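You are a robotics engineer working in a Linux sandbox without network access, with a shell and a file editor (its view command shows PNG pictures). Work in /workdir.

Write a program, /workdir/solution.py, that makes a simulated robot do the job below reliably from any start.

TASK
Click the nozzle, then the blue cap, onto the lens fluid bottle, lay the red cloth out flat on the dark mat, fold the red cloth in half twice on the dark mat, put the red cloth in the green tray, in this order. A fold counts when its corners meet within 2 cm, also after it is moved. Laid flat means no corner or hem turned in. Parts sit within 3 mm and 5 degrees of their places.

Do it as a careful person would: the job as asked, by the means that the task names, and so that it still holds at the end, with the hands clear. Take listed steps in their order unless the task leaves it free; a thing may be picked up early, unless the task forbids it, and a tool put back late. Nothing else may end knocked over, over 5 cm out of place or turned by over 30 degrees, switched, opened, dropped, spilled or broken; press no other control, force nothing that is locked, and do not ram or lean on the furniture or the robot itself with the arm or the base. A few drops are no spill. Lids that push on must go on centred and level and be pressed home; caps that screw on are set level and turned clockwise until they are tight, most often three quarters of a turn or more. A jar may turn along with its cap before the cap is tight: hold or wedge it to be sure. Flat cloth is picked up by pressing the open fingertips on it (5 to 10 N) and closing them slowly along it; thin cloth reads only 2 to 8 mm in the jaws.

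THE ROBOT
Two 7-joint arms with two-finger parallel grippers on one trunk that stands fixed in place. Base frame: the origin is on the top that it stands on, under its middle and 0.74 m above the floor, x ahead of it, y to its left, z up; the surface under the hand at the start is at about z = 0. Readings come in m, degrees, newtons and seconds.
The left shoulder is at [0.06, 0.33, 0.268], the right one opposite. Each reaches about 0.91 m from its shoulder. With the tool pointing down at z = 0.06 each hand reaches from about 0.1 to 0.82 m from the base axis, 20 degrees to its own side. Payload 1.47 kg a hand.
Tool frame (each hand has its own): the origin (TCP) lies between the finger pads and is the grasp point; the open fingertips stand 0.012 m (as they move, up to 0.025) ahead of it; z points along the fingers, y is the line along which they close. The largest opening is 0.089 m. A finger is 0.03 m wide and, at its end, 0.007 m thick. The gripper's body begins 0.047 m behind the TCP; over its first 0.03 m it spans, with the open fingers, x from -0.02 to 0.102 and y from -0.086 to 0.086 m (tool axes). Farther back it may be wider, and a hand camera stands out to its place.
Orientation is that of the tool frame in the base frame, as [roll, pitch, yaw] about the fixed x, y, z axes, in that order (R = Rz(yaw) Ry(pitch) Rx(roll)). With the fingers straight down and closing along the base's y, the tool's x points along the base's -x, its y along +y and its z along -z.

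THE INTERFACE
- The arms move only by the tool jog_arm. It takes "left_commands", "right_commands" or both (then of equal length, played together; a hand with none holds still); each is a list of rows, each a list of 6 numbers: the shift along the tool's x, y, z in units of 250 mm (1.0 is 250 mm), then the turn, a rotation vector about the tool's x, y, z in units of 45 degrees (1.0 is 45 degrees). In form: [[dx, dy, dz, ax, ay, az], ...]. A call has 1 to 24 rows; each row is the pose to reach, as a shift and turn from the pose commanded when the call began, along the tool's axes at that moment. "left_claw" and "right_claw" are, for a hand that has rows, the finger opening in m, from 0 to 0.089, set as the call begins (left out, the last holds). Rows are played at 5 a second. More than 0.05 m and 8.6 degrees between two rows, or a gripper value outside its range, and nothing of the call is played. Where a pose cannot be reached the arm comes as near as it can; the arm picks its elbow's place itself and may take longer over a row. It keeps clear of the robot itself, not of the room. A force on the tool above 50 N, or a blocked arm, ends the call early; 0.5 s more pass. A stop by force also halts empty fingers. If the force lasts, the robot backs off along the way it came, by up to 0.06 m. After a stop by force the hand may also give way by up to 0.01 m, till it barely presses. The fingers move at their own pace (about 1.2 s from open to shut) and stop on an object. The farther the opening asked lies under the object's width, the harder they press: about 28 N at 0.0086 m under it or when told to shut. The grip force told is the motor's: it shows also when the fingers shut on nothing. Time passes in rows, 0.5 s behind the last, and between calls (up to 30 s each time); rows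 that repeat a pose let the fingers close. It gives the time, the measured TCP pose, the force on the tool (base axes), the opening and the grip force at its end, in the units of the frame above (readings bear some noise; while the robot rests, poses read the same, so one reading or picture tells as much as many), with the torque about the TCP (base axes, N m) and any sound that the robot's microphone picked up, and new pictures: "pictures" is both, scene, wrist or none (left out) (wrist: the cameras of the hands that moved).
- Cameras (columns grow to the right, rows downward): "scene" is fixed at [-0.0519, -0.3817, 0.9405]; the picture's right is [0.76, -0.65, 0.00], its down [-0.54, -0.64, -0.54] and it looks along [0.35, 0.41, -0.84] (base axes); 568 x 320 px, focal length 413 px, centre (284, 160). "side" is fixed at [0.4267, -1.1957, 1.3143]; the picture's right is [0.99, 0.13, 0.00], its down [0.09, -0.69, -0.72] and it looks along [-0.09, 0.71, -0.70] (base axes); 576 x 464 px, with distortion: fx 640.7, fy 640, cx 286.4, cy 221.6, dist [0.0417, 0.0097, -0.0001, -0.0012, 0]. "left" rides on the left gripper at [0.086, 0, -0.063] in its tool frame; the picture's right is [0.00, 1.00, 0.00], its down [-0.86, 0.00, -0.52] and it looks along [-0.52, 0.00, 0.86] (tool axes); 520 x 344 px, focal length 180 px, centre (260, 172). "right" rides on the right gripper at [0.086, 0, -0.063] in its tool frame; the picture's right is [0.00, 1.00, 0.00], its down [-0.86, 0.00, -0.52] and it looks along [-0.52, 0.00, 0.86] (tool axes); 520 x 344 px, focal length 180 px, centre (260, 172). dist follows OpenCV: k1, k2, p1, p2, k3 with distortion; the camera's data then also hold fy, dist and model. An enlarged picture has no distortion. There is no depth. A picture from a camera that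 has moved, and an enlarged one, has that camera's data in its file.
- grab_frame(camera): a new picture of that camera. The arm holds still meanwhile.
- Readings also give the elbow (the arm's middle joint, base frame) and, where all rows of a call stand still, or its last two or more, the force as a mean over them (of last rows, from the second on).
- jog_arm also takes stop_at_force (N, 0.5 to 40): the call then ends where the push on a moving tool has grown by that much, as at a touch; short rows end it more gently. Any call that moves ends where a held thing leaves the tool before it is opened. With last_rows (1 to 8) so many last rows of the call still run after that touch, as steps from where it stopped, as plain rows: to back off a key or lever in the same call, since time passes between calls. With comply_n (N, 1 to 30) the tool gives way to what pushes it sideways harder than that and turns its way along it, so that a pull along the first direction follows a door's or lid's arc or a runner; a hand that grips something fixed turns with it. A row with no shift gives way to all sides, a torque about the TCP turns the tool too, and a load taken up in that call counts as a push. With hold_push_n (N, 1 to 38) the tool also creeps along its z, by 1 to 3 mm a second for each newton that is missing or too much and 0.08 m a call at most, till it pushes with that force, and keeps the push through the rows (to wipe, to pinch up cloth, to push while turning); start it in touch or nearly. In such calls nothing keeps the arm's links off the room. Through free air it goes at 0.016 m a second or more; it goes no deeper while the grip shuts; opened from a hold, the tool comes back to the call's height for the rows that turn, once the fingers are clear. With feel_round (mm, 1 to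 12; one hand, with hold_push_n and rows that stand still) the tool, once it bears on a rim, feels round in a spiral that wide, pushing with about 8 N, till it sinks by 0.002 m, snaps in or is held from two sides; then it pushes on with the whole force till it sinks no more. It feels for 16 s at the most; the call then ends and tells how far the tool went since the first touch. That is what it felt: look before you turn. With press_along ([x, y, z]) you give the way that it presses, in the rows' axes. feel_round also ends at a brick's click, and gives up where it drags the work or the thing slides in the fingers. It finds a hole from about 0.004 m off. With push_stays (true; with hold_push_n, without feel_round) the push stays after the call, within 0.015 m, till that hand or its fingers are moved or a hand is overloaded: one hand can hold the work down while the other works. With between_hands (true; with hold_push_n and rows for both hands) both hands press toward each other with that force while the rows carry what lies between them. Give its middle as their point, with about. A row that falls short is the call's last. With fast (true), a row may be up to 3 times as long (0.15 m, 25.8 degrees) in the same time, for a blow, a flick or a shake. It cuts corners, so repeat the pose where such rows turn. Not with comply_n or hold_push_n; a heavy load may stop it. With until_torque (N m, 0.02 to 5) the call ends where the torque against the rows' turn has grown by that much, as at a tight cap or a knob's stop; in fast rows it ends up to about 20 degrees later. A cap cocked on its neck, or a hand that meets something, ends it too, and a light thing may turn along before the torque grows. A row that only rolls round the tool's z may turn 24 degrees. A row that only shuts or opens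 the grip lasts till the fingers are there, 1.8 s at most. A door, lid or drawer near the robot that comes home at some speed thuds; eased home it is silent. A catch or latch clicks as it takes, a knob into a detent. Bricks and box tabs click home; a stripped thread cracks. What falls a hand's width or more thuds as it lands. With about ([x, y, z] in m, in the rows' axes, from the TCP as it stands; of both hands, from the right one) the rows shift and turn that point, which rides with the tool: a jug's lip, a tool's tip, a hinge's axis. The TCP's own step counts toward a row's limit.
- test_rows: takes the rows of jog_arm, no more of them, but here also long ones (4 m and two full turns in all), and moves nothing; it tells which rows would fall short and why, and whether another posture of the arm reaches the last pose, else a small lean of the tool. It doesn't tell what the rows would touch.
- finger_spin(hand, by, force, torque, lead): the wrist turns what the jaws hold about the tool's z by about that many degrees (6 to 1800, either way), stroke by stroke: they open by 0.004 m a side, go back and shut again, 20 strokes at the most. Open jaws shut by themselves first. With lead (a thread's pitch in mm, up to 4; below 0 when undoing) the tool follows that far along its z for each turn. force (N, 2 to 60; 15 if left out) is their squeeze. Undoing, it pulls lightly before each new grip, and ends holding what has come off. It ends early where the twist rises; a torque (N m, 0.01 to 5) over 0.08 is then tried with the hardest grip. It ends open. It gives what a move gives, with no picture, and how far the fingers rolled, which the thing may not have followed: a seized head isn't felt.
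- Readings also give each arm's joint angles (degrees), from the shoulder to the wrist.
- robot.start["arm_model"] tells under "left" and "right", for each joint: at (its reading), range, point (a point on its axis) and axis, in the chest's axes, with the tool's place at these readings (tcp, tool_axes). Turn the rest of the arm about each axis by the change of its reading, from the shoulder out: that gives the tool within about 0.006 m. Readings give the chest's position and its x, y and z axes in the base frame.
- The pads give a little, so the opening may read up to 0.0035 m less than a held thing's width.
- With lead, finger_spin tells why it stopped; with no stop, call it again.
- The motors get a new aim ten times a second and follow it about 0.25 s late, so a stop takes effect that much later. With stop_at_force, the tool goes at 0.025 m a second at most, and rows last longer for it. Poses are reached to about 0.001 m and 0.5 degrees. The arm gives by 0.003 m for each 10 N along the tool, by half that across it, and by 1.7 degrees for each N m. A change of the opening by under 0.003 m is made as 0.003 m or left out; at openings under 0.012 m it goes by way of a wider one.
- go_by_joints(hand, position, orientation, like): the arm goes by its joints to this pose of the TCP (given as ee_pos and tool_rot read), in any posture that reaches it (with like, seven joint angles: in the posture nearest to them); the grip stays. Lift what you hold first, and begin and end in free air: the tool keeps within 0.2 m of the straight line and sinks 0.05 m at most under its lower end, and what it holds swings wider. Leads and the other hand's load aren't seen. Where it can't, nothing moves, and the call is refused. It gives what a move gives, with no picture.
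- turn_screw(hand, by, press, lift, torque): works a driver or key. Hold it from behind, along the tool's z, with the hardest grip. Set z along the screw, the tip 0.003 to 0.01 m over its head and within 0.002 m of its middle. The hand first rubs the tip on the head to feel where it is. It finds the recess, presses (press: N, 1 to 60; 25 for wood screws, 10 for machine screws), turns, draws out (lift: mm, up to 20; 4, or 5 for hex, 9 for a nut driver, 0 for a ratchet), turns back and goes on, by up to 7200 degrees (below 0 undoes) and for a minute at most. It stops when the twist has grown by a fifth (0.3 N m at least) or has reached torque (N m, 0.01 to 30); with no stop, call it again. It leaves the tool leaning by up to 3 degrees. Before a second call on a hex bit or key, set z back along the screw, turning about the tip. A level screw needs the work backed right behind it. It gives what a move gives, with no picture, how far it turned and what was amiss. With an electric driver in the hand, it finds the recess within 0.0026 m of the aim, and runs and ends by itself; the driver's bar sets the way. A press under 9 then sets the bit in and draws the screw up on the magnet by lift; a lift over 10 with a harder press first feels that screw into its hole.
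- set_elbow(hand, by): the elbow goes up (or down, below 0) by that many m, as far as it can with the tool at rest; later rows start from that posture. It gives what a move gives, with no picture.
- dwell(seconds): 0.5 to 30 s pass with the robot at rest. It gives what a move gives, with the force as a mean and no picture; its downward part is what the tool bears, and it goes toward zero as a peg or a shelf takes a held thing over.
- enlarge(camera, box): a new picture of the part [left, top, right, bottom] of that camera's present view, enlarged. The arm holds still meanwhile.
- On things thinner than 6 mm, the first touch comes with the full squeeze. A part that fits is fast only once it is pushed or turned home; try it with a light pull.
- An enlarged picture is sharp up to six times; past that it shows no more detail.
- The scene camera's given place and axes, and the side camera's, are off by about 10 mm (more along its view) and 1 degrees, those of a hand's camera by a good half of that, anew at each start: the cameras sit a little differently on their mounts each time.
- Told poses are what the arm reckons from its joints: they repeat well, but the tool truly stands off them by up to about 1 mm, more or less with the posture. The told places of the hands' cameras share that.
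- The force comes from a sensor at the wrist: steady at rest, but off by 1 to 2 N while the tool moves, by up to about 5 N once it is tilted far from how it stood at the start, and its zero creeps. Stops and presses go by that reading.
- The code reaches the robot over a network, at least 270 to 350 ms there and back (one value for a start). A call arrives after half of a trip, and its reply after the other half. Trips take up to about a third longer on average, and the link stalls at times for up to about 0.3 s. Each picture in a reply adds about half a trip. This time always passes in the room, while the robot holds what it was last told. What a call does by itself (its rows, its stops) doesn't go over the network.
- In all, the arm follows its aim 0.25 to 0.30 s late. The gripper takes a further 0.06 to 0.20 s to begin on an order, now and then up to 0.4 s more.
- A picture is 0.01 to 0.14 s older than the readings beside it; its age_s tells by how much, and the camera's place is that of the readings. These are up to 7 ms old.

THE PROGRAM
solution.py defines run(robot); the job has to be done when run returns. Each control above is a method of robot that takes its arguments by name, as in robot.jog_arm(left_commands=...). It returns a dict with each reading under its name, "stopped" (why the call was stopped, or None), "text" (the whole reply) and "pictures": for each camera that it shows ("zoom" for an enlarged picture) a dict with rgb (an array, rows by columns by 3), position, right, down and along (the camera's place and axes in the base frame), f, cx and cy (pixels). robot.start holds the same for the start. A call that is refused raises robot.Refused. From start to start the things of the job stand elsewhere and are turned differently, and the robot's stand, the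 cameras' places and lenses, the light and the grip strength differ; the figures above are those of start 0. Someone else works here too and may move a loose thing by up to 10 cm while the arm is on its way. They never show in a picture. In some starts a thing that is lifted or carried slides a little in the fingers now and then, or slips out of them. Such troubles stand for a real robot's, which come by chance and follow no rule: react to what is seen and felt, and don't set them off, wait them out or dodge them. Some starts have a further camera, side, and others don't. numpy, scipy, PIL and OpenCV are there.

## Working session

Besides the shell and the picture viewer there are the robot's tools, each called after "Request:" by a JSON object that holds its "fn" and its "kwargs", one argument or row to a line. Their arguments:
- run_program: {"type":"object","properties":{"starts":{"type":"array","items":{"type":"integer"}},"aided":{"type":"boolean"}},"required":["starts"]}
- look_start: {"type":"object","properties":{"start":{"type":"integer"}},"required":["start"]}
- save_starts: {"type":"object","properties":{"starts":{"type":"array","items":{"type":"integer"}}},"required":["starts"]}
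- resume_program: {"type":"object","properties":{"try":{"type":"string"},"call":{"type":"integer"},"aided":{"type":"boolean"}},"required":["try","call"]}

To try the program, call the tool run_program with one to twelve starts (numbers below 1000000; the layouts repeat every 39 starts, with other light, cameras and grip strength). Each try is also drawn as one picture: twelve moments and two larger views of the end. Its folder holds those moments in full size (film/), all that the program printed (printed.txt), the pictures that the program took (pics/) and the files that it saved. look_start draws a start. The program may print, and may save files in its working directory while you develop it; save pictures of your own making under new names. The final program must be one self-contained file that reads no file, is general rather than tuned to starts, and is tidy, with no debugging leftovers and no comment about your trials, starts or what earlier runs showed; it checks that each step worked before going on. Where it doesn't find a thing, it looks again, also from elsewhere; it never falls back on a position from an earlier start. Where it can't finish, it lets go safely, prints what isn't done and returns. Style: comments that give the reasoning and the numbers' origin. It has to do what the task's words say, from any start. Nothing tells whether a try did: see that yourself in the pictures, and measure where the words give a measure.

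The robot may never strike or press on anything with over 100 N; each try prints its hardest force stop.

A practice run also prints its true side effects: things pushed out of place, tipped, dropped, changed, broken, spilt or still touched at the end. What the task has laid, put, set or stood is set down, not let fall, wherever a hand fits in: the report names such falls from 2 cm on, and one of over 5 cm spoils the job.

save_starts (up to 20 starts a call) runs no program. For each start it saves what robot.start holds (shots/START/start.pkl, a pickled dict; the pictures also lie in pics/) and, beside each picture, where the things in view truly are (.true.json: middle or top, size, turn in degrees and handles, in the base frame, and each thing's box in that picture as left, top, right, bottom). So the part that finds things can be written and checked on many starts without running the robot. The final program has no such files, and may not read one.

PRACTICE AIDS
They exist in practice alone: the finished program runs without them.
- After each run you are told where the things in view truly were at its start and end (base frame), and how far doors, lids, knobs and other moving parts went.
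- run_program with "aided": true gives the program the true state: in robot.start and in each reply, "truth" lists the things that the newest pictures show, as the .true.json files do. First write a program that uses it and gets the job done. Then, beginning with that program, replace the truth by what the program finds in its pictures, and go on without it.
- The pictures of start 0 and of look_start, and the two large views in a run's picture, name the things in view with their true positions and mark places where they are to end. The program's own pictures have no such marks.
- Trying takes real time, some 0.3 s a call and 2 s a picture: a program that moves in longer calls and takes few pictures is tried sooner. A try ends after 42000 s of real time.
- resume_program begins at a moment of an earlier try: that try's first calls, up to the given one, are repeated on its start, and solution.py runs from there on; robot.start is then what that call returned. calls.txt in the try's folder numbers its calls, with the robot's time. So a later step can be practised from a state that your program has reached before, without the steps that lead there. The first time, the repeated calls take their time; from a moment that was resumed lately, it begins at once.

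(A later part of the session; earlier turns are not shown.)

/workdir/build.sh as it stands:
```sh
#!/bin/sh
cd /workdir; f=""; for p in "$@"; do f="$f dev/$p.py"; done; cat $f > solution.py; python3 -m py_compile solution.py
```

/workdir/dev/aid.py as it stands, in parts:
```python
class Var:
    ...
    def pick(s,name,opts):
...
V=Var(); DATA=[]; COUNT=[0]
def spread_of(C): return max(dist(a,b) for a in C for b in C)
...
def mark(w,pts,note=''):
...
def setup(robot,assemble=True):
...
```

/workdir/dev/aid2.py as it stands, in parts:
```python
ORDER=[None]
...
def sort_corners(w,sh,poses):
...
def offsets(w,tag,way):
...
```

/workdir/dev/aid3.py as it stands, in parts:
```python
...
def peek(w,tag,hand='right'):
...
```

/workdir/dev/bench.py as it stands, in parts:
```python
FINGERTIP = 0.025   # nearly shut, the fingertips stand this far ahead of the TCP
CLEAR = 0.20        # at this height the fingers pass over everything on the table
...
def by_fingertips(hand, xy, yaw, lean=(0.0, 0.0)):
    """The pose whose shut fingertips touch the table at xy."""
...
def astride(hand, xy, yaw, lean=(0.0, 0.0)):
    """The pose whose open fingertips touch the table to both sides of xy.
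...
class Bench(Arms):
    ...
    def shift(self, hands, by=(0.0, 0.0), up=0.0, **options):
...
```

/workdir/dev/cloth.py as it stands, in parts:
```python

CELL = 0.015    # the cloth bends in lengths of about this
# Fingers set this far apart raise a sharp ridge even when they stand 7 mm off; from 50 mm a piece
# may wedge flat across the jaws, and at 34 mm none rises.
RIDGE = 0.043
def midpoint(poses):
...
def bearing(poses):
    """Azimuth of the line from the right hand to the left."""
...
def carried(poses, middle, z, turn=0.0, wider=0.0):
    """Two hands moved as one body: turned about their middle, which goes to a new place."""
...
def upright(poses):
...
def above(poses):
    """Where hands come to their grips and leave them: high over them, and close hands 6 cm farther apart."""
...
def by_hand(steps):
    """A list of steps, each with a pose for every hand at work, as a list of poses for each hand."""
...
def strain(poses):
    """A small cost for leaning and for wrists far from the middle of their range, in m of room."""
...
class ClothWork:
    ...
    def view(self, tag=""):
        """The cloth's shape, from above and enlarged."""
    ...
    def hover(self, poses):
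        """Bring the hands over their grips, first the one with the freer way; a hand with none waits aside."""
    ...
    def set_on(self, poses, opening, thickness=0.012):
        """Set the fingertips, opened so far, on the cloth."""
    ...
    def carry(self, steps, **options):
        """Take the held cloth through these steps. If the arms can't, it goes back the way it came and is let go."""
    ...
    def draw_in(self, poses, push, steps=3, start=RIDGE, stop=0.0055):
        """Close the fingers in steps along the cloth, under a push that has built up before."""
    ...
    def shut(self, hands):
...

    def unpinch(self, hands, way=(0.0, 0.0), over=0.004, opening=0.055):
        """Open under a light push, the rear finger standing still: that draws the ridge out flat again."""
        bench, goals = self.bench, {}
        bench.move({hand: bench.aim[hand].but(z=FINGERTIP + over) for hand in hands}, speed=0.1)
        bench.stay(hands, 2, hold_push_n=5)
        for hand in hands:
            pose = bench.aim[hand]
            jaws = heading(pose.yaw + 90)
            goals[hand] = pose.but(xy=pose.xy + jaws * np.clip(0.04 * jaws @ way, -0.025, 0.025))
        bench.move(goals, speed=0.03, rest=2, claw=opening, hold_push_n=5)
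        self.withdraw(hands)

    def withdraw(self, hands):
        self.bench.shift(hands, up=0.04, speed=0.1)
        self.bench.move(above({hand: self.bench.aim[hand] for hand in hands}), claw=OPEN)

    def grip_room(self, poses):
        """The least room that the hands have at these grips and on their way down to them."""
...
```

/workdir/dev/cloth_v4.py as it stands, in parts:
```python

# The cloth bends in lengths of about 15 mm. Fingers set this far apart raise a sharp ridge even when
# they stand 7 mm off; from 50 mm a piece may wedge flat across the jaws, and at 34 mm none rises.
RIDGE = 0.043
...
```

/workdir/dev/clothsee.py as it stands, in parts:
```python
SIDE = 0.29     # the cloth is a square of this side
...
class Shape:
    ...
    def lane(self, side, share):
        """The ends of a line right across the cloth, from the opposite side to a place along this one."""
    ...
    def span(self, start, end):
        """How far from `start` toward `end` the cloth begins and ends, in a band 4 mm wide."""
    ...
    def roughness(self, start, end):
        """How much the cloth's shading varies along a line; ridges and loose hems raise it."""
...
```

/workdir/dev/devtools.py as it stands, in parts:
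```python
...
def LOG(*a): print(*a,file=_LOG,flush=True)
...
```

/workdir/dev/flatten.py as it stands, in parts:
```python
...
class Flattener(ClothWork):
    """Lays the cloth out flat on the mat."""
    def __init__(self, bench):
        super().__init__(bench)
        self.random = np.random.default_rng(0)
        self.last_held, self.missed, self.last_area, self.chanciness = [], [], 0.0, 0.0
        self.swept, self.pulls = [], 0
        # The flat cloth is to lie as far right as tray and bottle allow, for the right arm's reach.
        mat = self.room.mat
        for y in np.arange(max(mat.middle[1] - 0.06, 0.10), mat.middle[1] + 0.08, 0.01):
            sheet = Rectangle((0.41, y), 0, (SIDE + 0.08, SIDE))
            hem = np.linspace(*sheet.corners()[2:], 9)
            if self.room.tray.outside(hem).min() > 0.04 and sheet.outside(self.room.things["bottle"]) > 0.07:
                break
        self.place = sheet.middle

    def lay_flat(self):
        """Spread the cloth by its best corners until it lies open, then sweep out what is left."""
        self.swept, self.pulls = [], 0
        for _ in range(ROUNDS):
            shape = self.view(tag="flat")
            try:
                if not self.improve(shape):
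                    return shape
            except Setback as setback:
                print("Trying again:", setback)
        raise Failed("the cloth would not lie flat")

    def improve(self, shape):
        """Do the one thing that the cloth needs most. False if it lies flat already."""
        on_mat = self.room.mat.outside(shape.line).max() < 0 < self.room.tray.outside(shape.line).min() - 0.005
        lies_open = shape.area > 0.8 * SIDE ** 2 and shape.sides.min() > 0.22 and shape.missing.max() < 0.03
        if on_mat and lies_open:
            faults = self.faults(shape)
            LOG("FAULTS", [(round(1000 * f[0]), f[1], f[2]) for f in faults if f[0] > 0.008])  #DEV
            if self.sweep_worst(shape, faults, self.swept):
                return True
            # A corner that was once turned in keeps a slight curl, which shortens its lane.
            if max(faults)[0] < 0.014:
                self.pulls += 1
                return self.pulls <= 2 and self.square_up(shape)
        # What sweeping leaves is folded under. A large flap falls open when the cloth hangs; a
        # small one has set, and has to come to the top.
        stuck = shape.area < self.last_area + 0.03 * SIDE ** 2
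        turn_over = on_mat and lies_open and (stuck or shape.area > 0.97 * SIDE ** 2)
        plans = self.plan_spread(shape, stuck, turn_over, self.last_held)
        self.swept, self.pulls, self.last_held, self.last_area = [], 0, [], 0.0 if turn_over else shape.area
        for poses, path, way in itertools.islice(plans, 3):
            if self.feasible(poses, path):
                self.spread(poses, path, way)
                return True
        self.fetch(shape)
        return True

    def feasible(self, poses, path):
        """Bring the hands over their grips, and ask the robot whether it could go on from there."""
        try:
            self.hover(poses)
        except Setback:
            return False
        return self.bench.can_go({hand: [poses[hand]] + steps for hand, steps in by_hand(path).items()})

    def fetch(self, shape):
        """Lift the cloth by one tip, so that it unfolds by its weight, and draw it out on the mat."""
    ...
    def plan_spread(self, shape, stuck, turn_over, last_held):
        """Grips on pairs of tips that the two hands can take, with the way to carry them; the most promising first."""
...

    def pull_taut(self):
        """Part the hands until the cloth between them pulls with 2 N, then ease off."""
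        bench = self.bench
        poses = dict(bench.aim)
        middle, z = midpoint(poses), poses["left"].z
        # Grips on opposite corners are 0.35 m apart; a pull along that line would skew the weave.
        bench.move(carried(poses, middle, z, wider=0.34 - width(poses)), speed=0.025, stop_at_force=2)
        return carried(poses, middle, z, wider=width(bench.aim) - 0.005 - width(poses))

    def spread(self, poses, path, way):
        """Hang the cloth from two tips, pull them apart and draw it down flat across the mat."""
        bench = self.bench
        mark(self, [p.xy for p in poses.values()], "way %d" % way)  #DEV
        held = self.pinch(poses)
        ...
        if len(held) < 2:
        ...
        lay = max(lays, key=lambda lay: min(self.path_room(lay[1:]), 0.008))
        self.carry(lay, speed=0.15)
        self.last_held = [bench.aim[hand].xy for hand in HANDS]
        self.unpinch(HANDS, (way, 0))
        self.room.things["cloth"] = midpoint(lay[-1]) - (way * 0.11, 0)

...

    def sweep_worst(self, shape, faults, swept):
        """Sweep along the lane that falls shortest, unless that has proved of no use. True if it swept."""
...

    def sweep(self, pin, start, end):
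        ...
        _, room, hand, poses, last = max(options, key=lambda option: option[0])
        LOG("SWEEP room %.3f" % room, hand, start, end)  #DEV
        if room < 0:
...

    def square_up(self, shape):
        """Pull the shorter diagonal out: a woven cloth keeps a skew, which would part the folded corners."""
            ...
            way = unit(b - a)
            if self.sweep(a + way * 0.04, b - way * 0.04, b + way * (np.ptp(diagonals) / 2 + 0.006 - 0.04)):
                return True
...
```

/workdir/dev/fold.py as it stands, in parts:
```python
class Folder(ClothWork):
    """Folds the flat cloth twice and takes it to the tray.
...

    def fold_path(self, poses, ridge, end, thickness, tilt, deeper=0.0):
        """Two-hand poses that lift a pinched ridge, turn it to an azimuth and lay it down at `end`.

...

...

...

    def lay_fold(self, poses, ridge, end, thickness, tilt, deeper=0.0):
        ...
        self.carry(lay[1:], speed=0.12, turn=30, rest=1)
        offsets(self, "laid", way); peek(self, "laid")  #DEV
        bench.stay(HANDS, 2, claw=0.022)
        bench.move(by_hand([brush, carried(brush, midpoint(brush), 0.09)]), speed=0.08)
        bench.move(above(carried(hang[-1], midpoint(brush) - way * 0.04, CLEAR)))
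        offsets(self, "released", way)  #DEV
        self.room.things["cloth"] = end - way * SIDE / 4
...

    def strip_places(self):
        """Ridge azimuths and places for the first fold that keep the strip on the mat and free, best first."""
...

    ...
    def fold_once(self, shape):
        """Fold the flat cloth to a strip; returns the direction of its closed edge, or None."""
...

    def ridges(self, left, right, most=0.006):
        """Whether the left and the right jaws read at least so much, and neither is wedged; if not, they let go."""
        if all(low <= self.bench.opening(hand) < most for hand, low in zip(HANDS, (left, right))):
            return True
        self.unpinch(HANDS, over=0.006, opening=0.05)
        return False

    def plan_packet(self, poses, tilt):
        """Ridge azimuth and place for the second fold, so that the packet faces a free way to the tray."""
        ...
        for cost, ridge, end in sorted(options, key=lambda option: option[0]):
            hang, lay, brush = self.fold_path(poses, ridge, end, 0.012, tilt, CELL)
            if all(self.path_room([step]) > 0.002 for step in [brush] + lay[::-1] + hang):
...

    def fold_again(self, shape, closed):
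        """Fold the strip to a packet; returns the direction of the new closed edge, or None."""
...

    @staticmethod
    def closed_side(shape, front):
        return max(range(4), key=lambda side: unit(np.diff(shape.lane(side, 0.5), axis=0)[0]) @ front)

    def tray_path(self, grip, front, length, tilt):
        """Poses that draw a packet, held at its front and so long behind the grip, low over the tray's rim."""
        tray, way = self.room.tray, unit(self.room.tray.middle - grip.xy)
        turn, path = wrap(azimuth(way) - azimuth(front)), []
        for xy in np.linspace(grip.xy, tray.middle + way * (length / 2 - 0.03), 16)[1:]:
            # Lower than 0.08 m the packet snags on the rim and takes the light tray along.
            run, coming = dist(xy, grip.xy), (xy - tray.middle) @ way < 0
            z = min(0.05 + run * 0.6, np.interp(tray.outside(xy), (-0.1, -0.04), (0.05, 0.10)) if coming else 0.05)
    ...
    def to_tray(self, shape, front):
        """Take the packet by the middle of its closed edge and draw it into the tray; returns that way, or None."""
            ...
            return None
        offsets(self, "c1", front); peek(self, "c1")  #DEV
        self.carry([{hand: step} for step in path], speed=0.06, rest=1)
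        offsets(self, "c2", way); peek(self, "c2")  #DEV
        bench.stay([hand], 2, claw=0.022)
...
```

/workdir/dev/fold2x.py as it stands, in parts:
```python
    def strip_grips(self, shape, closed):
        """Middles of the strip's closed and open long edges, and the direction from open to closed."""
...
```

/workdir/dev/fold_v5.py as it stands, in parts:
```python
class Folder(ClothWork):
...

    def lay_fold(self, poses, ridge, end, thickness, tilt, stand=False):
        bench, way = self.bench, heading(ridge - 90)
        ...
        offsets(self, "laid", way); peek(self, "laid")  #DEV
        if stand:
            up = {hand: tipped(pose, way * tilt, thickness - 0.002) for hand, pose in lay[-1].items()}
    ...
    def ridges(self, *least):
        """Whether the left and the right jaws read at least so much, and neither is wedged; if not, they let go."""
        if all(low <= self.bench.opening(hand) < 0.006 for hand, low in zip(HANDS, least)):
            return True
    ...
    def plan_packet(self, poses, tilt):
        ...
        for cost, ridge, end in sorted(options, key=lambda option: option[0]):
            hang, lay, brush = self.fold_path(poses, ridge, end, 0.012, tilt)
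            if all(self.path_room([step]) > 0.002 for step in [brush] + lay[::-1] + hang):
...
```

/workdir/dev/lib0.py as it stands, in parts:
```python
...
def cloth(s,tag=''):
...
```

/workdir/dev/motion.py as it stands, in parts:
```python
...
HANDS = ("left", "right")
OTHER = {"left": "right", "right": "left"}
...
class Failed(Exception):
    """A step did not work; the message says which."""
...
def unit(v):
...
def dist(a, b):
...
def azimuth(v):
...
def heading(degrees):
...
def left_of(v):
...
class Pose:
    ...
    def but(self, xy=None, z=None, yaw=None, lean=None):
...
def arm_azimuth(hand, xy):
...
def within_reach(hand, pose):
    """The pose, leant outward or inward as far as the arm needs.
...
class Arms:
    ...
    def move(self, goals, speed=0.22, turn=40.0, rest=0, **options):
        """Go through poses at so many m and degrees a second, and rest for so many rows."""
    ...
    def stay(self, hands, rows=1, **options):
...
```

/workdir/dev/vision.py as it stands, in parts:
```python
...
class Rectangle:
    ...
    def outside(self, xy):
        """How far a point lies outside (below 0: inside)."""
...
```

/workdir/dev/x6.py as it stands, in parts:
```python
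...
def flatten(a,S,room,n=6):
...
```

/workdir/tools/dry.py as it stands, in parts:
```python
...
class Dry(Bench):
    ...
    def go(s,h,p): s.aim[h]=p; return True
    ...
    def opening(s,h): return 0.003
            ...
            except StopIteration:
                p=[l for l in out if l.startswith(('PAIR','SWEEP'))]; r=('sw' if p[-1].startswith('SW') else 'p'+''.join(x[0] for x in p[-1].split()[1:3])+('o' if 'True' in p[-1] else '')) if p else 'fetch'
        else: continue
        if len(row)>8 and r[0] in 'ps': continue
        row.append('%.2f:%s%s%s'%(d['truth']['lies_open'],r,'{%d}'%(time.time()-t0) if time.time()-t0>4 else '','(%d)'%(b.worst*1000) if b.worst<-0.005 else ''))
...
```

View /workdir/views/s.png

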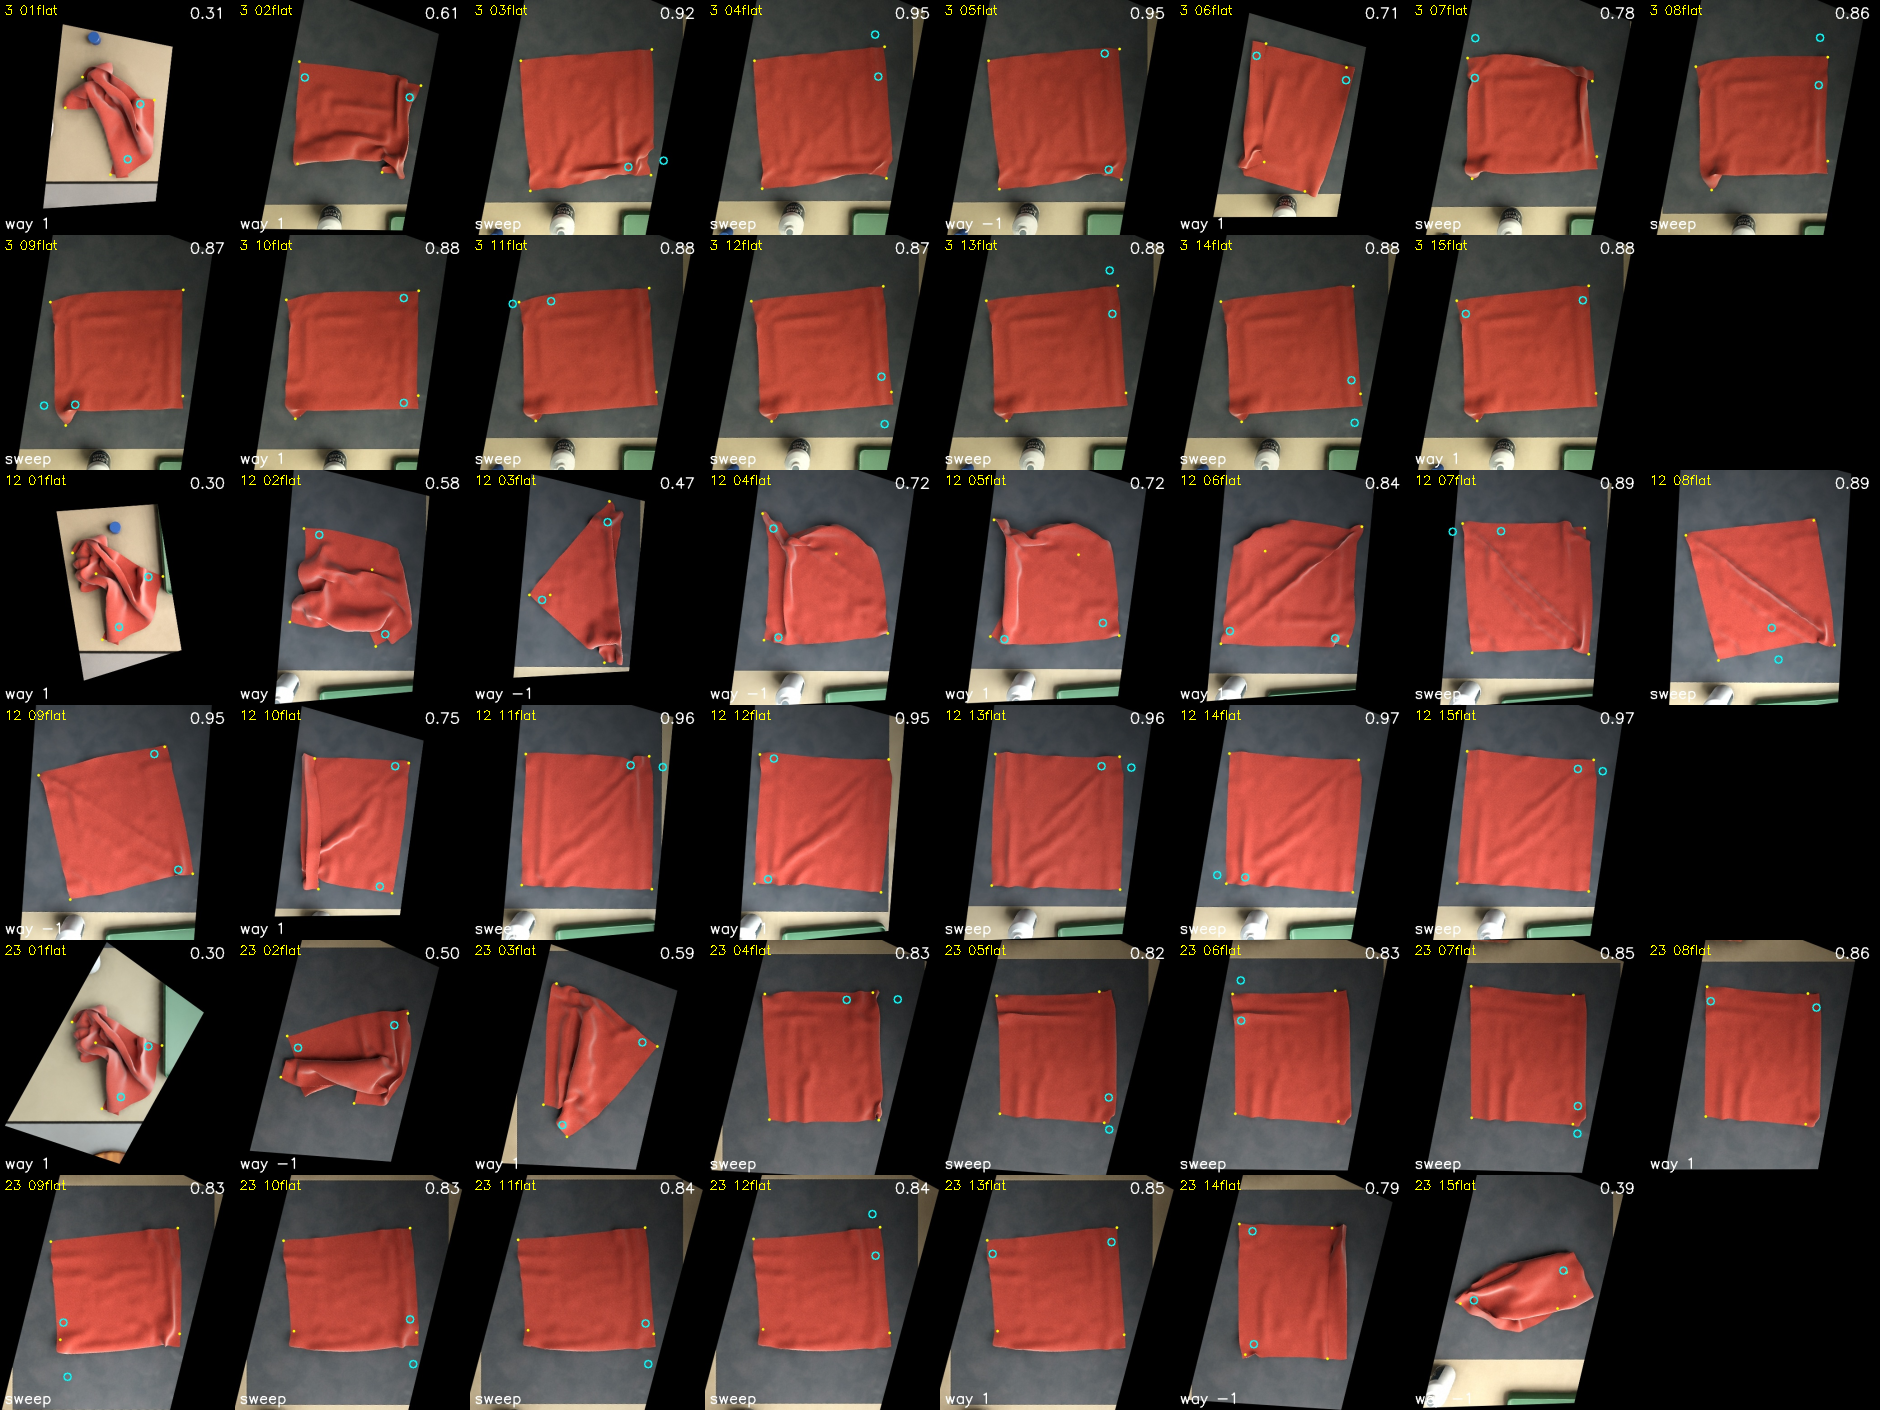

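```bash
cd /workdir && for s in 3 12 19; do echo "== $s"; grep -E "^(LOOK|FAULTS|SKEW|SWEEP|PAIR)" runs/046_start$s/log.txt | sed -E 's/call [0-9]+ t [0-9.]+ //; s/\[\((None|[0-9]), [0-9]+\).*//; s/top [0-9.]+ //' | cut -c1-170 | awk -v s=$s 's==3&&NR<16 || s==12&&NR>22 || s==19&&NR>6&&NR<40'; done; python3 tools/grips.py 044 045 046 2>&1 | tail -40 | cut -c1-200
```

```text
== 3
LOOK 1 flat area 0.315 open 0.31 sides [173. 247. 173. 247.] miss [35. 27. 13. 63.] d [79, 179, 191, 167, 225, 198] 
PAIR 3 h 0.17 worth 3.13 over False
LOOK 2 flat area 0.634 open 0.61 sides [257. 223. 251. 187.] miss [14.  3.  2.  4.] d [226, 188, 210, 274, 306, 323] 
PAIR 3 0 0.27 worth 3.45 over False
LOOK 3 flat area 0.958 open 0.92 sides [299. 296. 278. 267.] miss [6. 5. 6. 8.] d [291, 289, 269, 278, 413, 383] 
FAULTS [(16, 0, 0.02), (10, 0, 0.5), (21, 1, 0.98), (10, 2, 0.5), (16, 2, 0.98), (21, 3, 0.02)]
SWEEP room 0.001 left [0.5068 0.0106] [0.5846 0.0248]
LOOK 4 flat area 0.985 open 0.95 sides [293. 294. 292. 271.] miss [ 4.  5.  8. 12.] d [290, 284, 276, 291, 415, 391] 
FAULTS [(29, 0, 0.02), (9, 0, 0.5), (8, 1, 0.98), (9, 2, 0.5), (29, 2, 0.98), (8, 3, 0.02)]
SWEEP room -0.003 left [0.5392 0.0121] [0.5916 0.0212]
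SWEEP room 0.032 left [0.5503 0.2078] [0.5434 0.3014]
LOOK 5 flat area 0.988 open 0.95 sides [293. 294. 287. 281.] miss [ 7.  5.  4. 13.] d [291, 285, 271, 289, 408, 394] 
FAULTS [(31, 0, 0.02), (13, 1, 0.98), (31, 2, 0.98), (13, 3, 0.02)]
SWEEP room -0.003 left [0.5358 0.0067] [0.5975 0.0156]
SWEEP room -0.003 right [ 0.3456 -0.0207] [ 0.2839 -0.0296]
== 12
SWEEP room -0.003 right [0.3204 0.0599] [0.2276 0.0423]
SWEEP room 0.032 right [0.3855 0.1035] [0.3999 0.0335]
LOOK 9 flat area 0.997 open 0.95 sides [286. 298. 284. 287.] miss [5. 4. 9. 4.] d [288, 286, 284, 277, 405, 397] 
FAULTS [(14, 1, 0.98), (14, 3, 0.02)]
SWEEP room -0.008 left [0.4922 0.0783] [0.5569 0.0951]
SWEEP room -0.007 right [0.3121 0.0315] [0.2474 0.0147]
PAIR 0 1 0.29 worth 3.82 over True
LOOK 10 flat area 0.769 open 0.75 sides [241. 273. 210. 297.] miss [6. 0. 8. 5.] d [289, 208, 290, 163, 343, 344] 
PAIR 3 2 0.3 worth 4.49 over False
LOOK 11 flat area 1.004 open 0.96 sides [281. 297. 293. 292.] miss [9. 3. 5. 4.] d [290, 273, 294, 288, 401, 409] 
FAULTS [(11, 0, 0.02), (16, 1, 0.02), (11, 2, 0.98), (16, 3, 0.98)]
SWEEP room 0.003 right [0.5109 0.2993] [0.5822 0.2958]
LOOK 12 flat area 0.998 open 0.95 sides [293. 286. 286. 290.] miss [11. -0.  4.  3.] d [286, 285, 294, 281, 405, 406] 
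PAIR 1 0 0.29 worth 3.93 over False
LOOK 13 flat area 1.002 open 0.96 sides [285. 296. 289. 290.] miss [8. 4. 5. 3.] d [291, 275, 294, 284, 402, 408] 
FAULTS [(14, 1, 0.02), (14, 3, 0.98)]
SWEEP room 0.001 right [0.4444 0.2916] [0.5103 0.2883]
LOOK 14 flat area 1.007 open 0.97 sides [299. 291. 283. 290.] miss [11.  3.  3.  2.] d [288, 286, 293, 281, 401, 411] 
FAULTS [(18, 0, 0.02), (10, 1, 0.98), (18, 2, 0.98), (10, 3, 0.02)]
SWEEP room 0.017 left [0.2497 0.0493] [0.1872 0.0537]
LOOK 15 flat area 1.010 open 0.97 sides [289. 293. 293. 287.] miss [8. 2. 3. 2.] d [293, 281, 291, 292, 407, 410] 
FAULTS [(9, 1, 0.02), (9, 3, 0.98)]
SWEEP room 0.011 right [0.4604 0.2877] [0.5162 0.2825]
== 19
LOOK 4 flat area 0.960 open 0.92 sides [274. 286. 287. 295.] miss [ 1.  3. 36.  5.] d [288, 278, 248, 242, 409, 330] 
PAIR 0 1 0.29 worth 3.83 over False
LOOK 5 flat area 0.975 open 0.94 sides [280. 287. 287. 298.] miss [ 4.  5. 35.  5.] d [294, 278, 249, 234, 408, 330] 
PAIR 1 2 0.28 worth 3.25 over False
LOOK 6 flat area 0.963 open 0.92 sides [278. 288. 281. 298.] miss [ 5. 10.  7. 30.] d [283, 281, 237, 255, 404, 337] 
PAIR 0 1 0.28 worth 4.14 over False
LOOK 7 flat area 0.993 open 0.95 sides [293. 295. 282. 291.] miss [30.  5.  2.  4.] d [293, 282, 248, 257, 407, 353] 
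PAIR 2 1 0.28 worth 4.12 over False
LOOK 8 flat area 1.005 open 0.95 sides [285. 296. 288. 293.] miss [ 3. 16.  5.  5.] d [286, 291, 269, 276, 410, 382] 
FAULTS [(13, 0, 0.98), (21, 1, 0.02), (13, 2, 0.02), (21, 3, 0.98)]
SWEEP room 0.020 left [0.3234 0.275 ] [0.2504 0.2755]
LOOK 9 flat area 1.006 open 0.96 sides [290. 293. 288. 289.] miss [ 3. 12.  4.  6.] d [287, 290, 276, 278, 412, 387] 
FAULTS [(9, 0, 0.98), (12, 1, 0.02), (9, 2, 0.02), (12, 3, 0.98)]
SWEEP room 0.015 left [0.3092 0.2737] [0.2505 0.274 ]
LOOK 10 flat area 1.010 open 0.96 sides [291. 291. 289. 291.] miss [ 4. 10.  4.  5.] d [287, 291, 276, 277, 410, 389] 
FAULTS [(10, 1, 0.02), (10, 3, 0.98)]
SWEEP room 0.017 right [0.5079 0.2749] [0.5645 0.2749]
LOOK 11 flat area 1.003 open 0.97 sides [287. 288. 294. 291.] miss [10.  5.  5.  7.] d [289, 292, 267, 276, 401, 393] 
FAULTS [(22, 0, 0.02), (13, 1, 0.02), (22, 2, 0.98), (13, 3, 0.98)]
PAIR 2 None 0.26 worth 3.38 over True
LOOK 12 flat area 0.973 open 0.94 sides [278. 288. 296. 284.] miss [10. 10.  6. 10.] d [291, 281, 258, 277, 394, 387] 
FAULTS [(36, 0, 0.02), (14, 0, 0.98), (28, 1, 0.02), (14, 2, 0.02), (36, 2, 0.98), (28, 3, 0.98)]
SWEEP room 0.032 left [0.5377 0.2626] [0.5226 0.3494]
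LOOK 13 flat area 0.997 open 0.96 sides [277. 288. 297. 295.] miss [4. 8. 5. 9.] d [290, 295, 262, 281, 406, 391] 
FAULTS [(20, 1, 0.02), (20, 3, 0.98)]
SWEEP room 0.019 left [0.3198 0.29  ] [0.2424 0.2765]
LOOK 14 flat area 1.017 open 0.98 sides [291. 293. 295. 287.] miss [3. 7. 5. 7.] d [289, 288, 282, 291, 410, 404] 
FAULTS []
SKEW [0.4128 0.4125]
LOOK 15 strip area 0.527 open 0.51 sides [146. 303. 150. 297.] miss [ 8. 12.  4.  2.] d [7, 294, 11, 291, 300, 285] 
LOOK 16 packet area 0.345 open 0.34 sides [207. 206. 207. 206.] miss [36. 61.  5. 65.] d [146, 63, 158, 13, 171, 133] 
perp 0 way -1 over False 37 39>97 39>93 40>92 47>72 47>92 50>83 50>66 50>84 50>59 51>94 52>90 53>95 54>97 54>90 54>91 55>90 57>72 60>66 61>95 62>79 65>65 66>82 69>91 72>93 72>93 72>72 75>95 83>94 87>9
perp 0 way -1 over True 3 95>75 95>85 95>71
perp 0 way 1 over False 27 40>59 40>75 42>84 43>62 46>93 55>75 59>92 59>83 61>92 66>95 67>94 72>88 72>93 74>86 75>77 75>85 75>96 79>81 82>88 83>95 87>86 87>91 91>94 92>97 92>94 94>94 95>95
perp 0 way 1 over True 5 83>74 85>79 92>83 93>83 95>60
perp 1 way -1 over False 5 59>70 63>92 66>80 75>87 81>92
perp 1 way 1 over False 6 45>75 48>48 65>84 84>89 93>93 93>89
perp 2 way -1 over False 1 70>72
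perp 2 way 1 over False 1 72>84
```

```bash
cd /workdir && cp dev/fold.py dev/fold_v6.py && cp dev/flatten.py dev/flatten_v5.py && cp dev/cloth.py dev/cloth_v5.py
python3 - <<'EOF'
p='dev/fold.py'; s=open(p).read(); old=open('dev/fold_v5.py').read()
# back to the one-bite lay, brush release only
a=s.index("    def fold_path"); b=s.index("    def strip_places")
o=old[old.index("    def fold_path"):old.index("    def strip_places")]
i=o.index("        if stand:"); j=o.index('        offsets(self, "released"')
o=o[:i]+'''        bench.stay(HANDS, 2, claw=0.022)
        bench.move(by_hand([brush, carried(brush, midpoint(brush), 0.09)]), speed=0.08)
        bench.move(above(carried(hang[-1], midpoint(brush) - way * 0.04, CLEAR)))
'''+o[j:]
o=o.replace(", stand=False","").replace('; peek(self, "laid")','')
s=s[:a]+o+s[b:]
s=s.replace("0.012, tilt, CELL)","0.012, tilt)")
a=s.index("    def fold_again"); b=s.index("    @staticmethod\n    def closed_side")
s=s[:a]+'''    def strip_grips(self, shape, closed, share=0.5):
        """(room, grips) across the strip's middle: the left hand at its closed edge, the right at its open one."""
        start, end = shape.lane(self.closed_side(shape, closed), share)
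        across = unit(end - start)
        first, last = shape.span(start, end)
        options = []
        for lean, flip in np.ndindex(6, 2):
            # The hands stand only 0.11 m apart, so they lean away from each other.
            poses = {"left": astride("left", start + across * (last - 0.015), azimuth(across), -across * (4 + 4 * lean)),
                     "right": astride("right", start + across * (first + 0.016), azimuth(across) + 180 * flip, across * (1 + lean))}
            room = self.grip_room(poses)
            options.append((min(room, 0.008) - lean / 1000 + flip / 2000, room, poses))
        return max(options, key=lambda option: option[0])[1:]

    def fold_again(self, shape, closed):
        """Fold the strip to a packet; returns the direction of the new closed edge, or None."""
        room, poses = self.strip_grips(shape, closed)
        plan = next(filter(None, (self.plan_packet(poses, tilt) for tilt in (40, 25, 15, 0))), None)
        LOG("FOLD2", "room %.3f" % room, "lean", [p.lean.round() for p in poses.values()], "ridge %.0f" % bearing(poses)); sort_corners(self, shape, poses)  #DEV
        if room < -0.003 or plan is None:
            return None
        mark(self, [p.xy for p in poses.values()], "fold2")  #DEV
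        self.pinch_strip(poses)
        # Two nested ridges read about 3.3 mm and one alone 2 mm; at the closed edge the layers can't part.
        if not self.ridges(0.0008, 0.0026):
            return None
        self.carry([carried(poses, midpoint(poses), 0.085)], speed=0.08, rest=1)
        offsets(self, "tent", heading(bearing(poses) - 90)); peek(self, "tent")  #DEV
        return self.lay_fold(poses, *plan)

    def pinch_strip(self, poses):
        """Pinch both layers of the strip."""
        bench, across = self.bench, heading(bearing(poses))
        order, end = V.pick("order", ("seq", "sim")), V.pick("end", ("off", "off", "light"))
        self.hover(poses)
        self.set_on(poses, RIDGE)
        free = {hand: bench.aim[hand].z for hand in HANDS}
        bench.stay(HANDS, 3, hold_push_n=8)
        for hands in (["left"], ["right"]) if order == "seq" else (HANDS,):
            own = {hand: poses[hand] for hand in hands}
            self.draw_in(own, 8, 2, RIDGE, 0.016)
            if "right" in hands:
                offsets(self, "drawn", -left_of(across)); peek(self, "drawn")  #DEV
            if end == "off":
                bench.move({hand: pose.but(z=free[hand] + 0.003) for hand, pose in own.items()}, rest=1)
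                if "right" in hands:
                    peek(self, "eased")  #DEV
                bench.stay(own, claw=0.0)
            else:
                bench.stay(own, 4, hold_push_n=2)
                if "right" in hands:
                    peek(self, "eased")  #DEV
                bench.stay(own, 2, hold_push_n=2, claw=0.0)
            if "right" not in hands:
                bench.shift(["left"], up=0.02, speed=0.05, stop_at_force=2.5)
                bench.shift(["left"], across * 0.015, speed=0.01, stop_at_force=2)
        bench.move({hand: pose.but(z=0.04) for hand, pose in poses.items()}, speed=0.06, rest=1)
        peek(self, "shut"); LOG("PINCH", [(h, bench.opening(h), bench.reading[h + "_grasp_force"]) for h in HANDS]); LOG("TRIAL", order, end, [bench.opening(h) for h in HANDS])  #DEV

'''+s[b:]
s=s.replace('''    def ridges(self, left, right, most=0.006):''','''    def ridges(self, left, right):''').replace("self.bench.opening(hand) < most for","self.bench.opening(hand) < 0.006 for")
s=s.replace("self.unpinch(HANDS, over=0.006, opening=0.05)","self.unpinch(HANDS, over=0.006, opening=0.045)")
s=s.replace('; peek(self, "c1")','').replace('; peek(self, "c2")','')
open(p,'w').write(s)

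p='dev/cloth.py'; s=open(p).read()
s=s.replace('''CELL = 0.015    # the cloth bends in lengths of about this
# Fingers set this far apart raise a sharp ridge even when they stand 7 mm off; from 50 mm a piece
# may wedge flat across the jaws, and at 34 mm none rises.''','''# The cloth bends in lengths of about 15 mm. Fingers set this far apart raise a sharp ridge even when
# they stand 7 mm off; from 50 mm a piece may wedge flat across the jaws, and at 34 mm none rises.''')
a=s.index("    def unpinch"); b=s.index("    def withdraw")
s=s[:a]+'''    def unpinch(self, hands, way=(0.0, 0.0), over=0.004, opening=0.055, drag=0.0):
        """Open under a light push, the rear finger standing still: that draws the ridge out flat again.

        Then both fingers may drag the cloth on, which takes out the slack behind them.
        """
        bench, goals = self.bench, {}
        bench.move({hand: bench.aim[hand].but(z=FINGERTIP + over) for hand in hands}, speed=0.1)
        bench.stay(hands, 2, hold_push_n=5)
        for hand in hands:
            pose = bench.aim[hand]
            jaws = heading(pose.yaw + 90)
            goals[hand] = pose.but(xy=pose.xy + jaws * 0.45 * opening * np.clip(1.6 * jaws @ way, -1, 1))
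        bench.move(goals, speed=0.03, rest=2, claw=opening, hold_push_n=5)
        if drag:
            bench.shift(hands, np.multiply(way, drag), speed=0.04, rest=1, hold_push_n=4)
        self.withdraw(hands)

'''+s[b:]
open(p,'w').write(s)

p='dev/flatten.py'; s=open(p).read()
a=s.index("    @staticmethod\n    def lay_path"); b=s.index("    def pull_taut")
s=s[:a]+'''    @staticmethod
    def lay_path(poses, way, y):
        """Steps that draw the hanging cloth down; the last is where the hands end after letting go.

        It hangs 0.25 m long, and drawing it 0.025 m farther than that pulls it straight. The hands
        land moving backward, so that the tab beyond the jaws is spread out instead of tucked under.
        """
        return [carried(upright(poses), np.array([midpoint(poses)[0] + way * run, y]), z)
                for run, z in ((0.01, 0.29), (0.225, 0.08), (0.285, 0.056), (0.262, 0.03), (0.313, 0.03))]

'''+s[b:]
s=s.replace('''        self.carry(lay, speed=0.15)
        self.last_held = [bench.aim[hand].xy for hand in HANDS]
        self.unpinch(HANDS, (way, 0))
        self.room.things["cloth"] = midpoint(lay[-1]) - (way * 0.11, 0)''','''        # The arms cut corners, so they rest before they turn back.
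        self.carry(lay[:3], speed=0.15, rest=1)
        self.carry(lay[3:4], speed=0.06)
        self.last_held = [pose.xy for pose in lay[-1].values()]
        self.unpinch(HANDS, (way, 0), opening=0.036, drag=0.035)
        self.room.things["cloth"] = midpoint(lay[-1]) - (way * 0.13, 0)''')
a=s.index("    def lay_flat"); b=s.index("    def feasible")
s=s[:a]+'''    def lay_flat(self):
        """Spread the cloth by its best corners until it lies open, then sweep out what is left."""
        self.swept, self.pulls, self.slides, self.turned = [], 0, 0, False
        for _ in range(ROUNDS):
            shape = self.view(tag="flat")
            try:
                if not self.improve(shape):
                    return shape
            except Setback as setback:
                print("Trying again:", setback)
        raise Failed("the cloth would not lie flat")

    def improve(self, shape):
        """Do the one thing that the cloth needs most. False if it lies flat already."""
        on_mat = self.room.mat.outside(shape.line).max() < 0 < self.room.tray.outside(shape.line).min() - 0.005
        # Turned over, the cloth has the strip that was held lying on its top, and is that much shorter.
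        area, side = (0.66, 0.18) if self.turned else (0.8, 0.22)
        lies_open = shape.area > area * SIDE ** 2 and shape.sides.min() > side and shape.missing.max() < 0.05
        if lies_open and not on_mat and self.slide(shape, self.place - shape.middle):
            return True
        if on_mat and lies_open:
            faults = self.faults(shape)
            LOG("FAULTS", [(round(1000 * f[0]), f[1], f[2]) for f in faults if f[0] > 0.008])  #DEV
            if self.sweep_worst(shape, faults):
                return True
            # Creases shorten a lane a little, but a turned hem costs 5 % of the area and a turned corner 10 mm.
            if max(faults)[0] < (0.02 if shape.area > 0.995 * SIDE ** 2 and shape.missing.max() < 0.009 else 0.012):
                self.pulls += 1
                return self.pulls <= 2 and self.square_up(shape)
        # What sweeping leaves is folded under. A large flap falls open when the cloth hangs; a
        # small one has set, and has to come to the top.
        stuck = shape.area < self.last_area + 0.03 * SIDE ** 2
        turn_over = on_mat and lies_open and len(self.swept) > 0 and (stuck or shape.missing.max() < 0.025)
        plans = self.plan_spread(shape, stuck, turn_over, self.last_held)
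        self.swept, self.pulls, self.slides, self.turned = [], 0, 0, turn_over
        self.last_held, self.last_area = [], 0.0 if turn_over else shape.area
        for poses, path, way in itertools.islice(plans, 3):
            if self.feasible(poses, path):
                self.spread(poses, path, way)
                return True
        self.fetch(shape)
        return True

    def slide(self, shape, by):
        """Drag the open cloth along the mat, pressing on its leading corner. False if that can't be done."""
        self.slides += 1
        corner = max(shape.corners, key=lambda corner: corner @ by)
        xy, options = corner + unit(shape.middle - corner) * 0.045, []
        for hand, turn in itertools.product(HANDS, range(0, 360, 45)):
            poses = [by_fingertips(hand, place, arm_azimuth(hand, xy) + turn) for place in (xy, xy + by)]
            room = min(self.grip_room({hand: pose}) for pose in poses)
            options.append((min(room, 0.015) - strain({hand: poses[0]}), room, hand, *poses))
        _, room, hand, first, last = max(options, key=lambda option: option[0])
        LOG("SLIDE room %.3f" % room, hand, xy, by)  #DEV
        if room < 0 or self.slides > 3:
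            return False
        mark(self, [xy, xy + by], "slide")  #DEV
        self.hover({hand: first})
        self.set_on({hand: first}, 0.012)
        self.bench.stay([hand], 2, hold_push_n=4)
        self.bench.shift([hand], by, speed=0.05, rest=1, hold_push_n=4)
        self.withdraw([hand])
        self.room.things["cloth"] = shape.middle + by
        self.swept = [(xy + by, way, shortfall) for xy, way, shortfall in self.swept]
        return True

'''+s[b:]
s=s.replace("        self.swept, self.pulls = [], 0\n        # The flat","        self.swept, self.pulls, self.slides, self.turned = [], 0, 0, False\n        # The flat")
a=s.index("    def sweep_worst"); b=s.index("        LOG(\"SWEEP room")
s=s[:a]+'''    def sweep_worst(self, shape, faults):
        """Sweep along the lane that falls shortest, unless that has proved of no use. True if anything was done."""
        options, swept = [], self.swept
        for shortfall, side, share in faults:
            start, end = shape.lane(side, share)
            # The fault lies at the end where the outline falls back, or else where the shading is uneven.
            cut = dist(start, end) - shape.span(start, end)[1]
            start, end = shape.lane(side, np.clip(share, 0.06, 0.94))
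            way = unit(end - start)
            rough = shape.roughness(end - way * 0.08, end - way * 0.006)
            in_vain = [was for xy, along, was in swept if was < shortfall + 0.004
                       and dist(xy, end) < 0.06 and (along @ way > 0.7 or shortfall > 0.014)]
            if shortfall > 0.008 and not in_vain and sum(was < shortfall + 0.004 for _, _, was in swept[-2:]) < 2:
                options.append((shortfall + 2 * cut + rough / 50, shortfall, start, end))
        if not options or len(swept) >= 8:
            return False
        options.sort(key=lambda option: -option[0])
        for rank, (_, shortfall, start, end) in enumerate(options):
            way = unit(end - start)
            # The finger starts behind the free edge of anything that is folded back, and runs out past the hem.
            if self.sweep(start + way * 0.045, end - way * (shortfall + 0.035), start + way * (SIDE + 0.012), shape.middle):
                swept.append((end, way, shortfall))
                return True
            # Where the hands have no room for the worst fault, the cloth is moved.
            if rank == 0 and shortfall > 0.012 and self.slide(shape, 0.04 * unit(self.place + (0, 0.03) - end)):
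                return True
        return False

    def sweep(self, pin, start, end, middle):
        """Hold the cloth down with one hand and slide the other's fingertips over it. False if they can't."""
        bench, way, options = self.bench, unit(end - start), []
        inward = left_of(way) * np.sign(left_of(way) @ (middle - pin))
        for hand, inset in itertools.product(HANDS, (0.0, 0.03)):
            for lean, side, turn in np.ndindex(3, 2, 4):
                poses = {hand: by_fingertips(hand, start, azimuth(way) + 90 + 180 * side, way * 12 * lean),
                         OTHER[hand]: by_fingertips(OTHER[hand], pin + inward * inset, azimuth(way) + 90 * turn)}
                last = within_reach(hand, poses[hand].but(xy=poses[hand].xy + end - start))
                room = min(self.grip_room(poses), self.grip_room({**poses, hand: last}))
                options.append((min(room, 0.015) - strain(poses) - inset / 3 - (room < 0), room, hand, poses, last))
        _, room, hand, poses, last = max(options, key=lambda option: option[0])
'''+s[b:]
s=s.replace("b + way * (np.ptp(diagonals) / 2 + 0.006 - 0.04)):","b + way * (np.ptp(diagonals) / 2 + 0.006 - 0.04), shape.middle):")
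open(p,'w').write(s)
EOF
cat > dev/r19.py <<'EOF'
def lanes(fo,sh,front):
    s=fo.closed_side(sh,front); f=lambda side,sh_:round(1000*np.ptp(sh.span(*sh.lane(side%4,sh_))))
    LOG('LANES along',[f(s,x) for x in (.04,.25,.5,.75,.96)],'across(from open)',[f(s+1,x) for x in (.94,.75,.5,.25,.08)],'area %.3f'%(sh.area/SIDE**2))
def cycle(b,fl,fo,out):
    n0=COUNT[0]; sh=fl.lay_flat(); LOG('STAGE flat',COUNT[0]-n0); out.append('flat%d'%(COUNT[0]-n0))
    closed=fo.fold_once(sh)
    if closed is None: LOG('STAGE fold1 none'); out.append('none1'); return
    order1=list(ORDER)
    for share in TRIALS:
        if b.reading['time']>TRIAL_UNTIL: break
        sh=fo.view(tag='trial'); room,poses=fo.strip_grips(sh,closed,share)
        if room<0: continue
        ORDER[:]=order1; sort_corners(fo,sh,poses)
        fo.pinch_strip(poses); out.append('%s/%s:%d'%(V.now['order'],V.now['end'],1e4*b.opening('right'))); fo.ridges(1,1)
    for k in range(3):
        ORDER[:]=order1
        sh=fo.view(tag='strip'); LOG('STAGE fold1'); front=None; lanes(fo,sh,closed)
        if not (0.115<sh.sides.min() and np.sort(sh.sides)[1]<0.17 and np.sort(sh.sides)[2]>0.26): out.append('badstrip'); return
        front=fo.fold_again(sh,closed)
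        if front is not None: break
        LOG('STAGE fold2 none'); out.append('none2')
    if front is None: return
    def look(tag,code):
        sh=fo.view(tag=tag); LOG('STAGE',tag,'spread %.0f'%(1000*spread_of(sh.C))); out.append(code+'%.0f'%(1000*spread_of(sh.C))); lanes(fo,sh,front); return sh
    for k in range(2):
        sh=look('packet','P')
        if sh.sides.max()>0.2: return
        way=fo.to_tray(sh,front)
        if way is not None: break
        out.append('nocarry')
    else: return
    front=way; sh=look('tray','T')
def run(robot):
    out=[]
    try:
        b=setup(robot,ASSEMBLE); fl=Flattener(b); fo=Folder(b); LOG('PLACE',fl.place)
        try: cycle(b,fl,fo,out)
        except Setback as e: LOG('SETBACK',e); out.append('setback')
    except (Failed,robot.Refused) as e: LOG('EXC',repr(e)[:300]); out.append('EXC')
    except Exception: LOG('EXC',traceback.format_exc()); out.append('BUG')
    pickle.dump(DATA,open('data.pkl','wb')); print(*out)
ROUNDS=17; ASSEMBLE=False; TRIALS=(.2,.8,.35,.65); TRIAL_UNTIL=620
EOF
./build.sh motion vision space clothsee things bench assemble cloth flatten fold devtools aid aid2 aid3 r19 && sed -i "s/p=\[l for l in out if l.startswith(('PAIR','SWEEP'))\]; r=('sw' if p\[-1\].startswith('SW') else/p=[l for l in out if l.startswith(('PAIR','SWEEP','SLIDE'))]; r=('sw'+'x'*(len(p)-1) if p[-1].startswith('SW') else 'SLIDE' if p[-1].startswith('SL') else/; s/if len(row)>8 and/if len(row)>15 and/" tools/dry.py && time python3 tools/dry.py 046 | cut -c1-290
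```

```text
11 0.31:p3h 0.54:p32 0.91:SLIDE 0.94:SLIDE 0.96:sw 0.98:F1 0.51:F2 0.29:T 0.003 tilt 35 lean [16.3119 32.2124]
12 0.30:p3h(-6) 0.58:p02 0.47:p01(-27) 0.72:p01(-27) 0.72:p21 0.84:SLIDE 0.89:sw 0.89:SLIDE(-31) 0.95:SLIDE(-22) 0.75:p32 0.96:sw 0.95:SLIDE 0.96:sw 0.97:sw 0.97:sw
14 0.31:p3h 0.39:p32 0.93:sw 0.95:sw 0.98:F1 0.51:F2 0.27:T 0.003 tilt 35 lean [ 8.3626 32.6389]
19 0.31:p3h 0.37:p2h 0.59:p01 0.92:sw 0.94:sw 0.92:SLIDE(-10) 0.95:sw 0.95:sw 0.96:sw 0.96:sw 0.97:sw 0.94:sw 0.96:sw 0.98:F1 0.51:F2 0.34:T 0.004 tilt 35 lean [ 9.9983 33.2259]
21 0.30:p3h 0.52:p3N 0.72:p12 0.93:sw 0.94:sw 0.91:sw 0.91:sw 0.87:SLIDE 0.94:SLIDE 0.96:sw 0.98:F1 0.51:F2 0.26:T 0.004 tilt 35 lean [ 0.2641 30.1735]
22 0.28:p3h 0.45:p02 0.48:p21 0.48:p2N 0.42:p30 0.43:pNN 0.34:pN1 0.52:pN1 0.65:p21 0.65:p21 0.84:sw 0.88:sw 0.90:sw 0.90:sw 0.89:sw
23 0.30:p3h 0.50:p30 0.59:p21 0.83:SLIDE 0.82:SLIDE 0.83:SLIDE 0.85:SLIDE 0.86:SLIDE 0.83:sw 0.83:sw 0.84:sw 0.84:sw 0.85:sw 0.79:SLIDE 0.39:pNN
25 0.28:p3h 0.52:p32(-26) 0.90:SLIDE 0.93:SLIDE 0.95:SLIDE 0.85:sw 0.88:SLIDE 0.96:sw 0.97:sw 0.98:F1 0.51:F2 0.26:T 0.003 tilt 35 lean [ 5.0819 33.5653]
26 0.31:p3h 0.47:p32 0.92:sw 0.96:sw 0.98:F1 0.51:F2 0.27:T 0.006 tilt 35 lean [-7.5629 32.2653]
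28 0.31:p3h 0.59:p32(-23) 0.30:pN2 0.68:pN0(-26) 0.80:SLIDE 0.82:SLIDE 0.88:SLIDE 0.87:SLIDE 0.92:SLIDE 0.94:sw 0.93:SLIDE 0.89:SLIDE 0.93:SLIDE 0.95:sw 0.98:F1 0.53:F2 0.27:T 0.003 tilt 20 lean [16.9982 15.1971]
3 0.31:p3h 0.61:p30 0.92:SLIDE 0.95:sw 0.95:sw 0.71:pNN 0.78:sw 0.86:sw 0.87:sw 0.88:sw 0.88:sw 0.87:SLIDE 0.88:SLIDE 0.88:SLIDE 0.88:SLIDE
7 0.31:p3h 0.51:p32(-33) 0.94:SLIDE 0.97:sw 0.98:F1 0.51:F2 0.27:T 0.003 tilt 35 lean [15.3803 31.8004]
real	1m11.483s
user	1m7.400s
sys	0m1.748s
```

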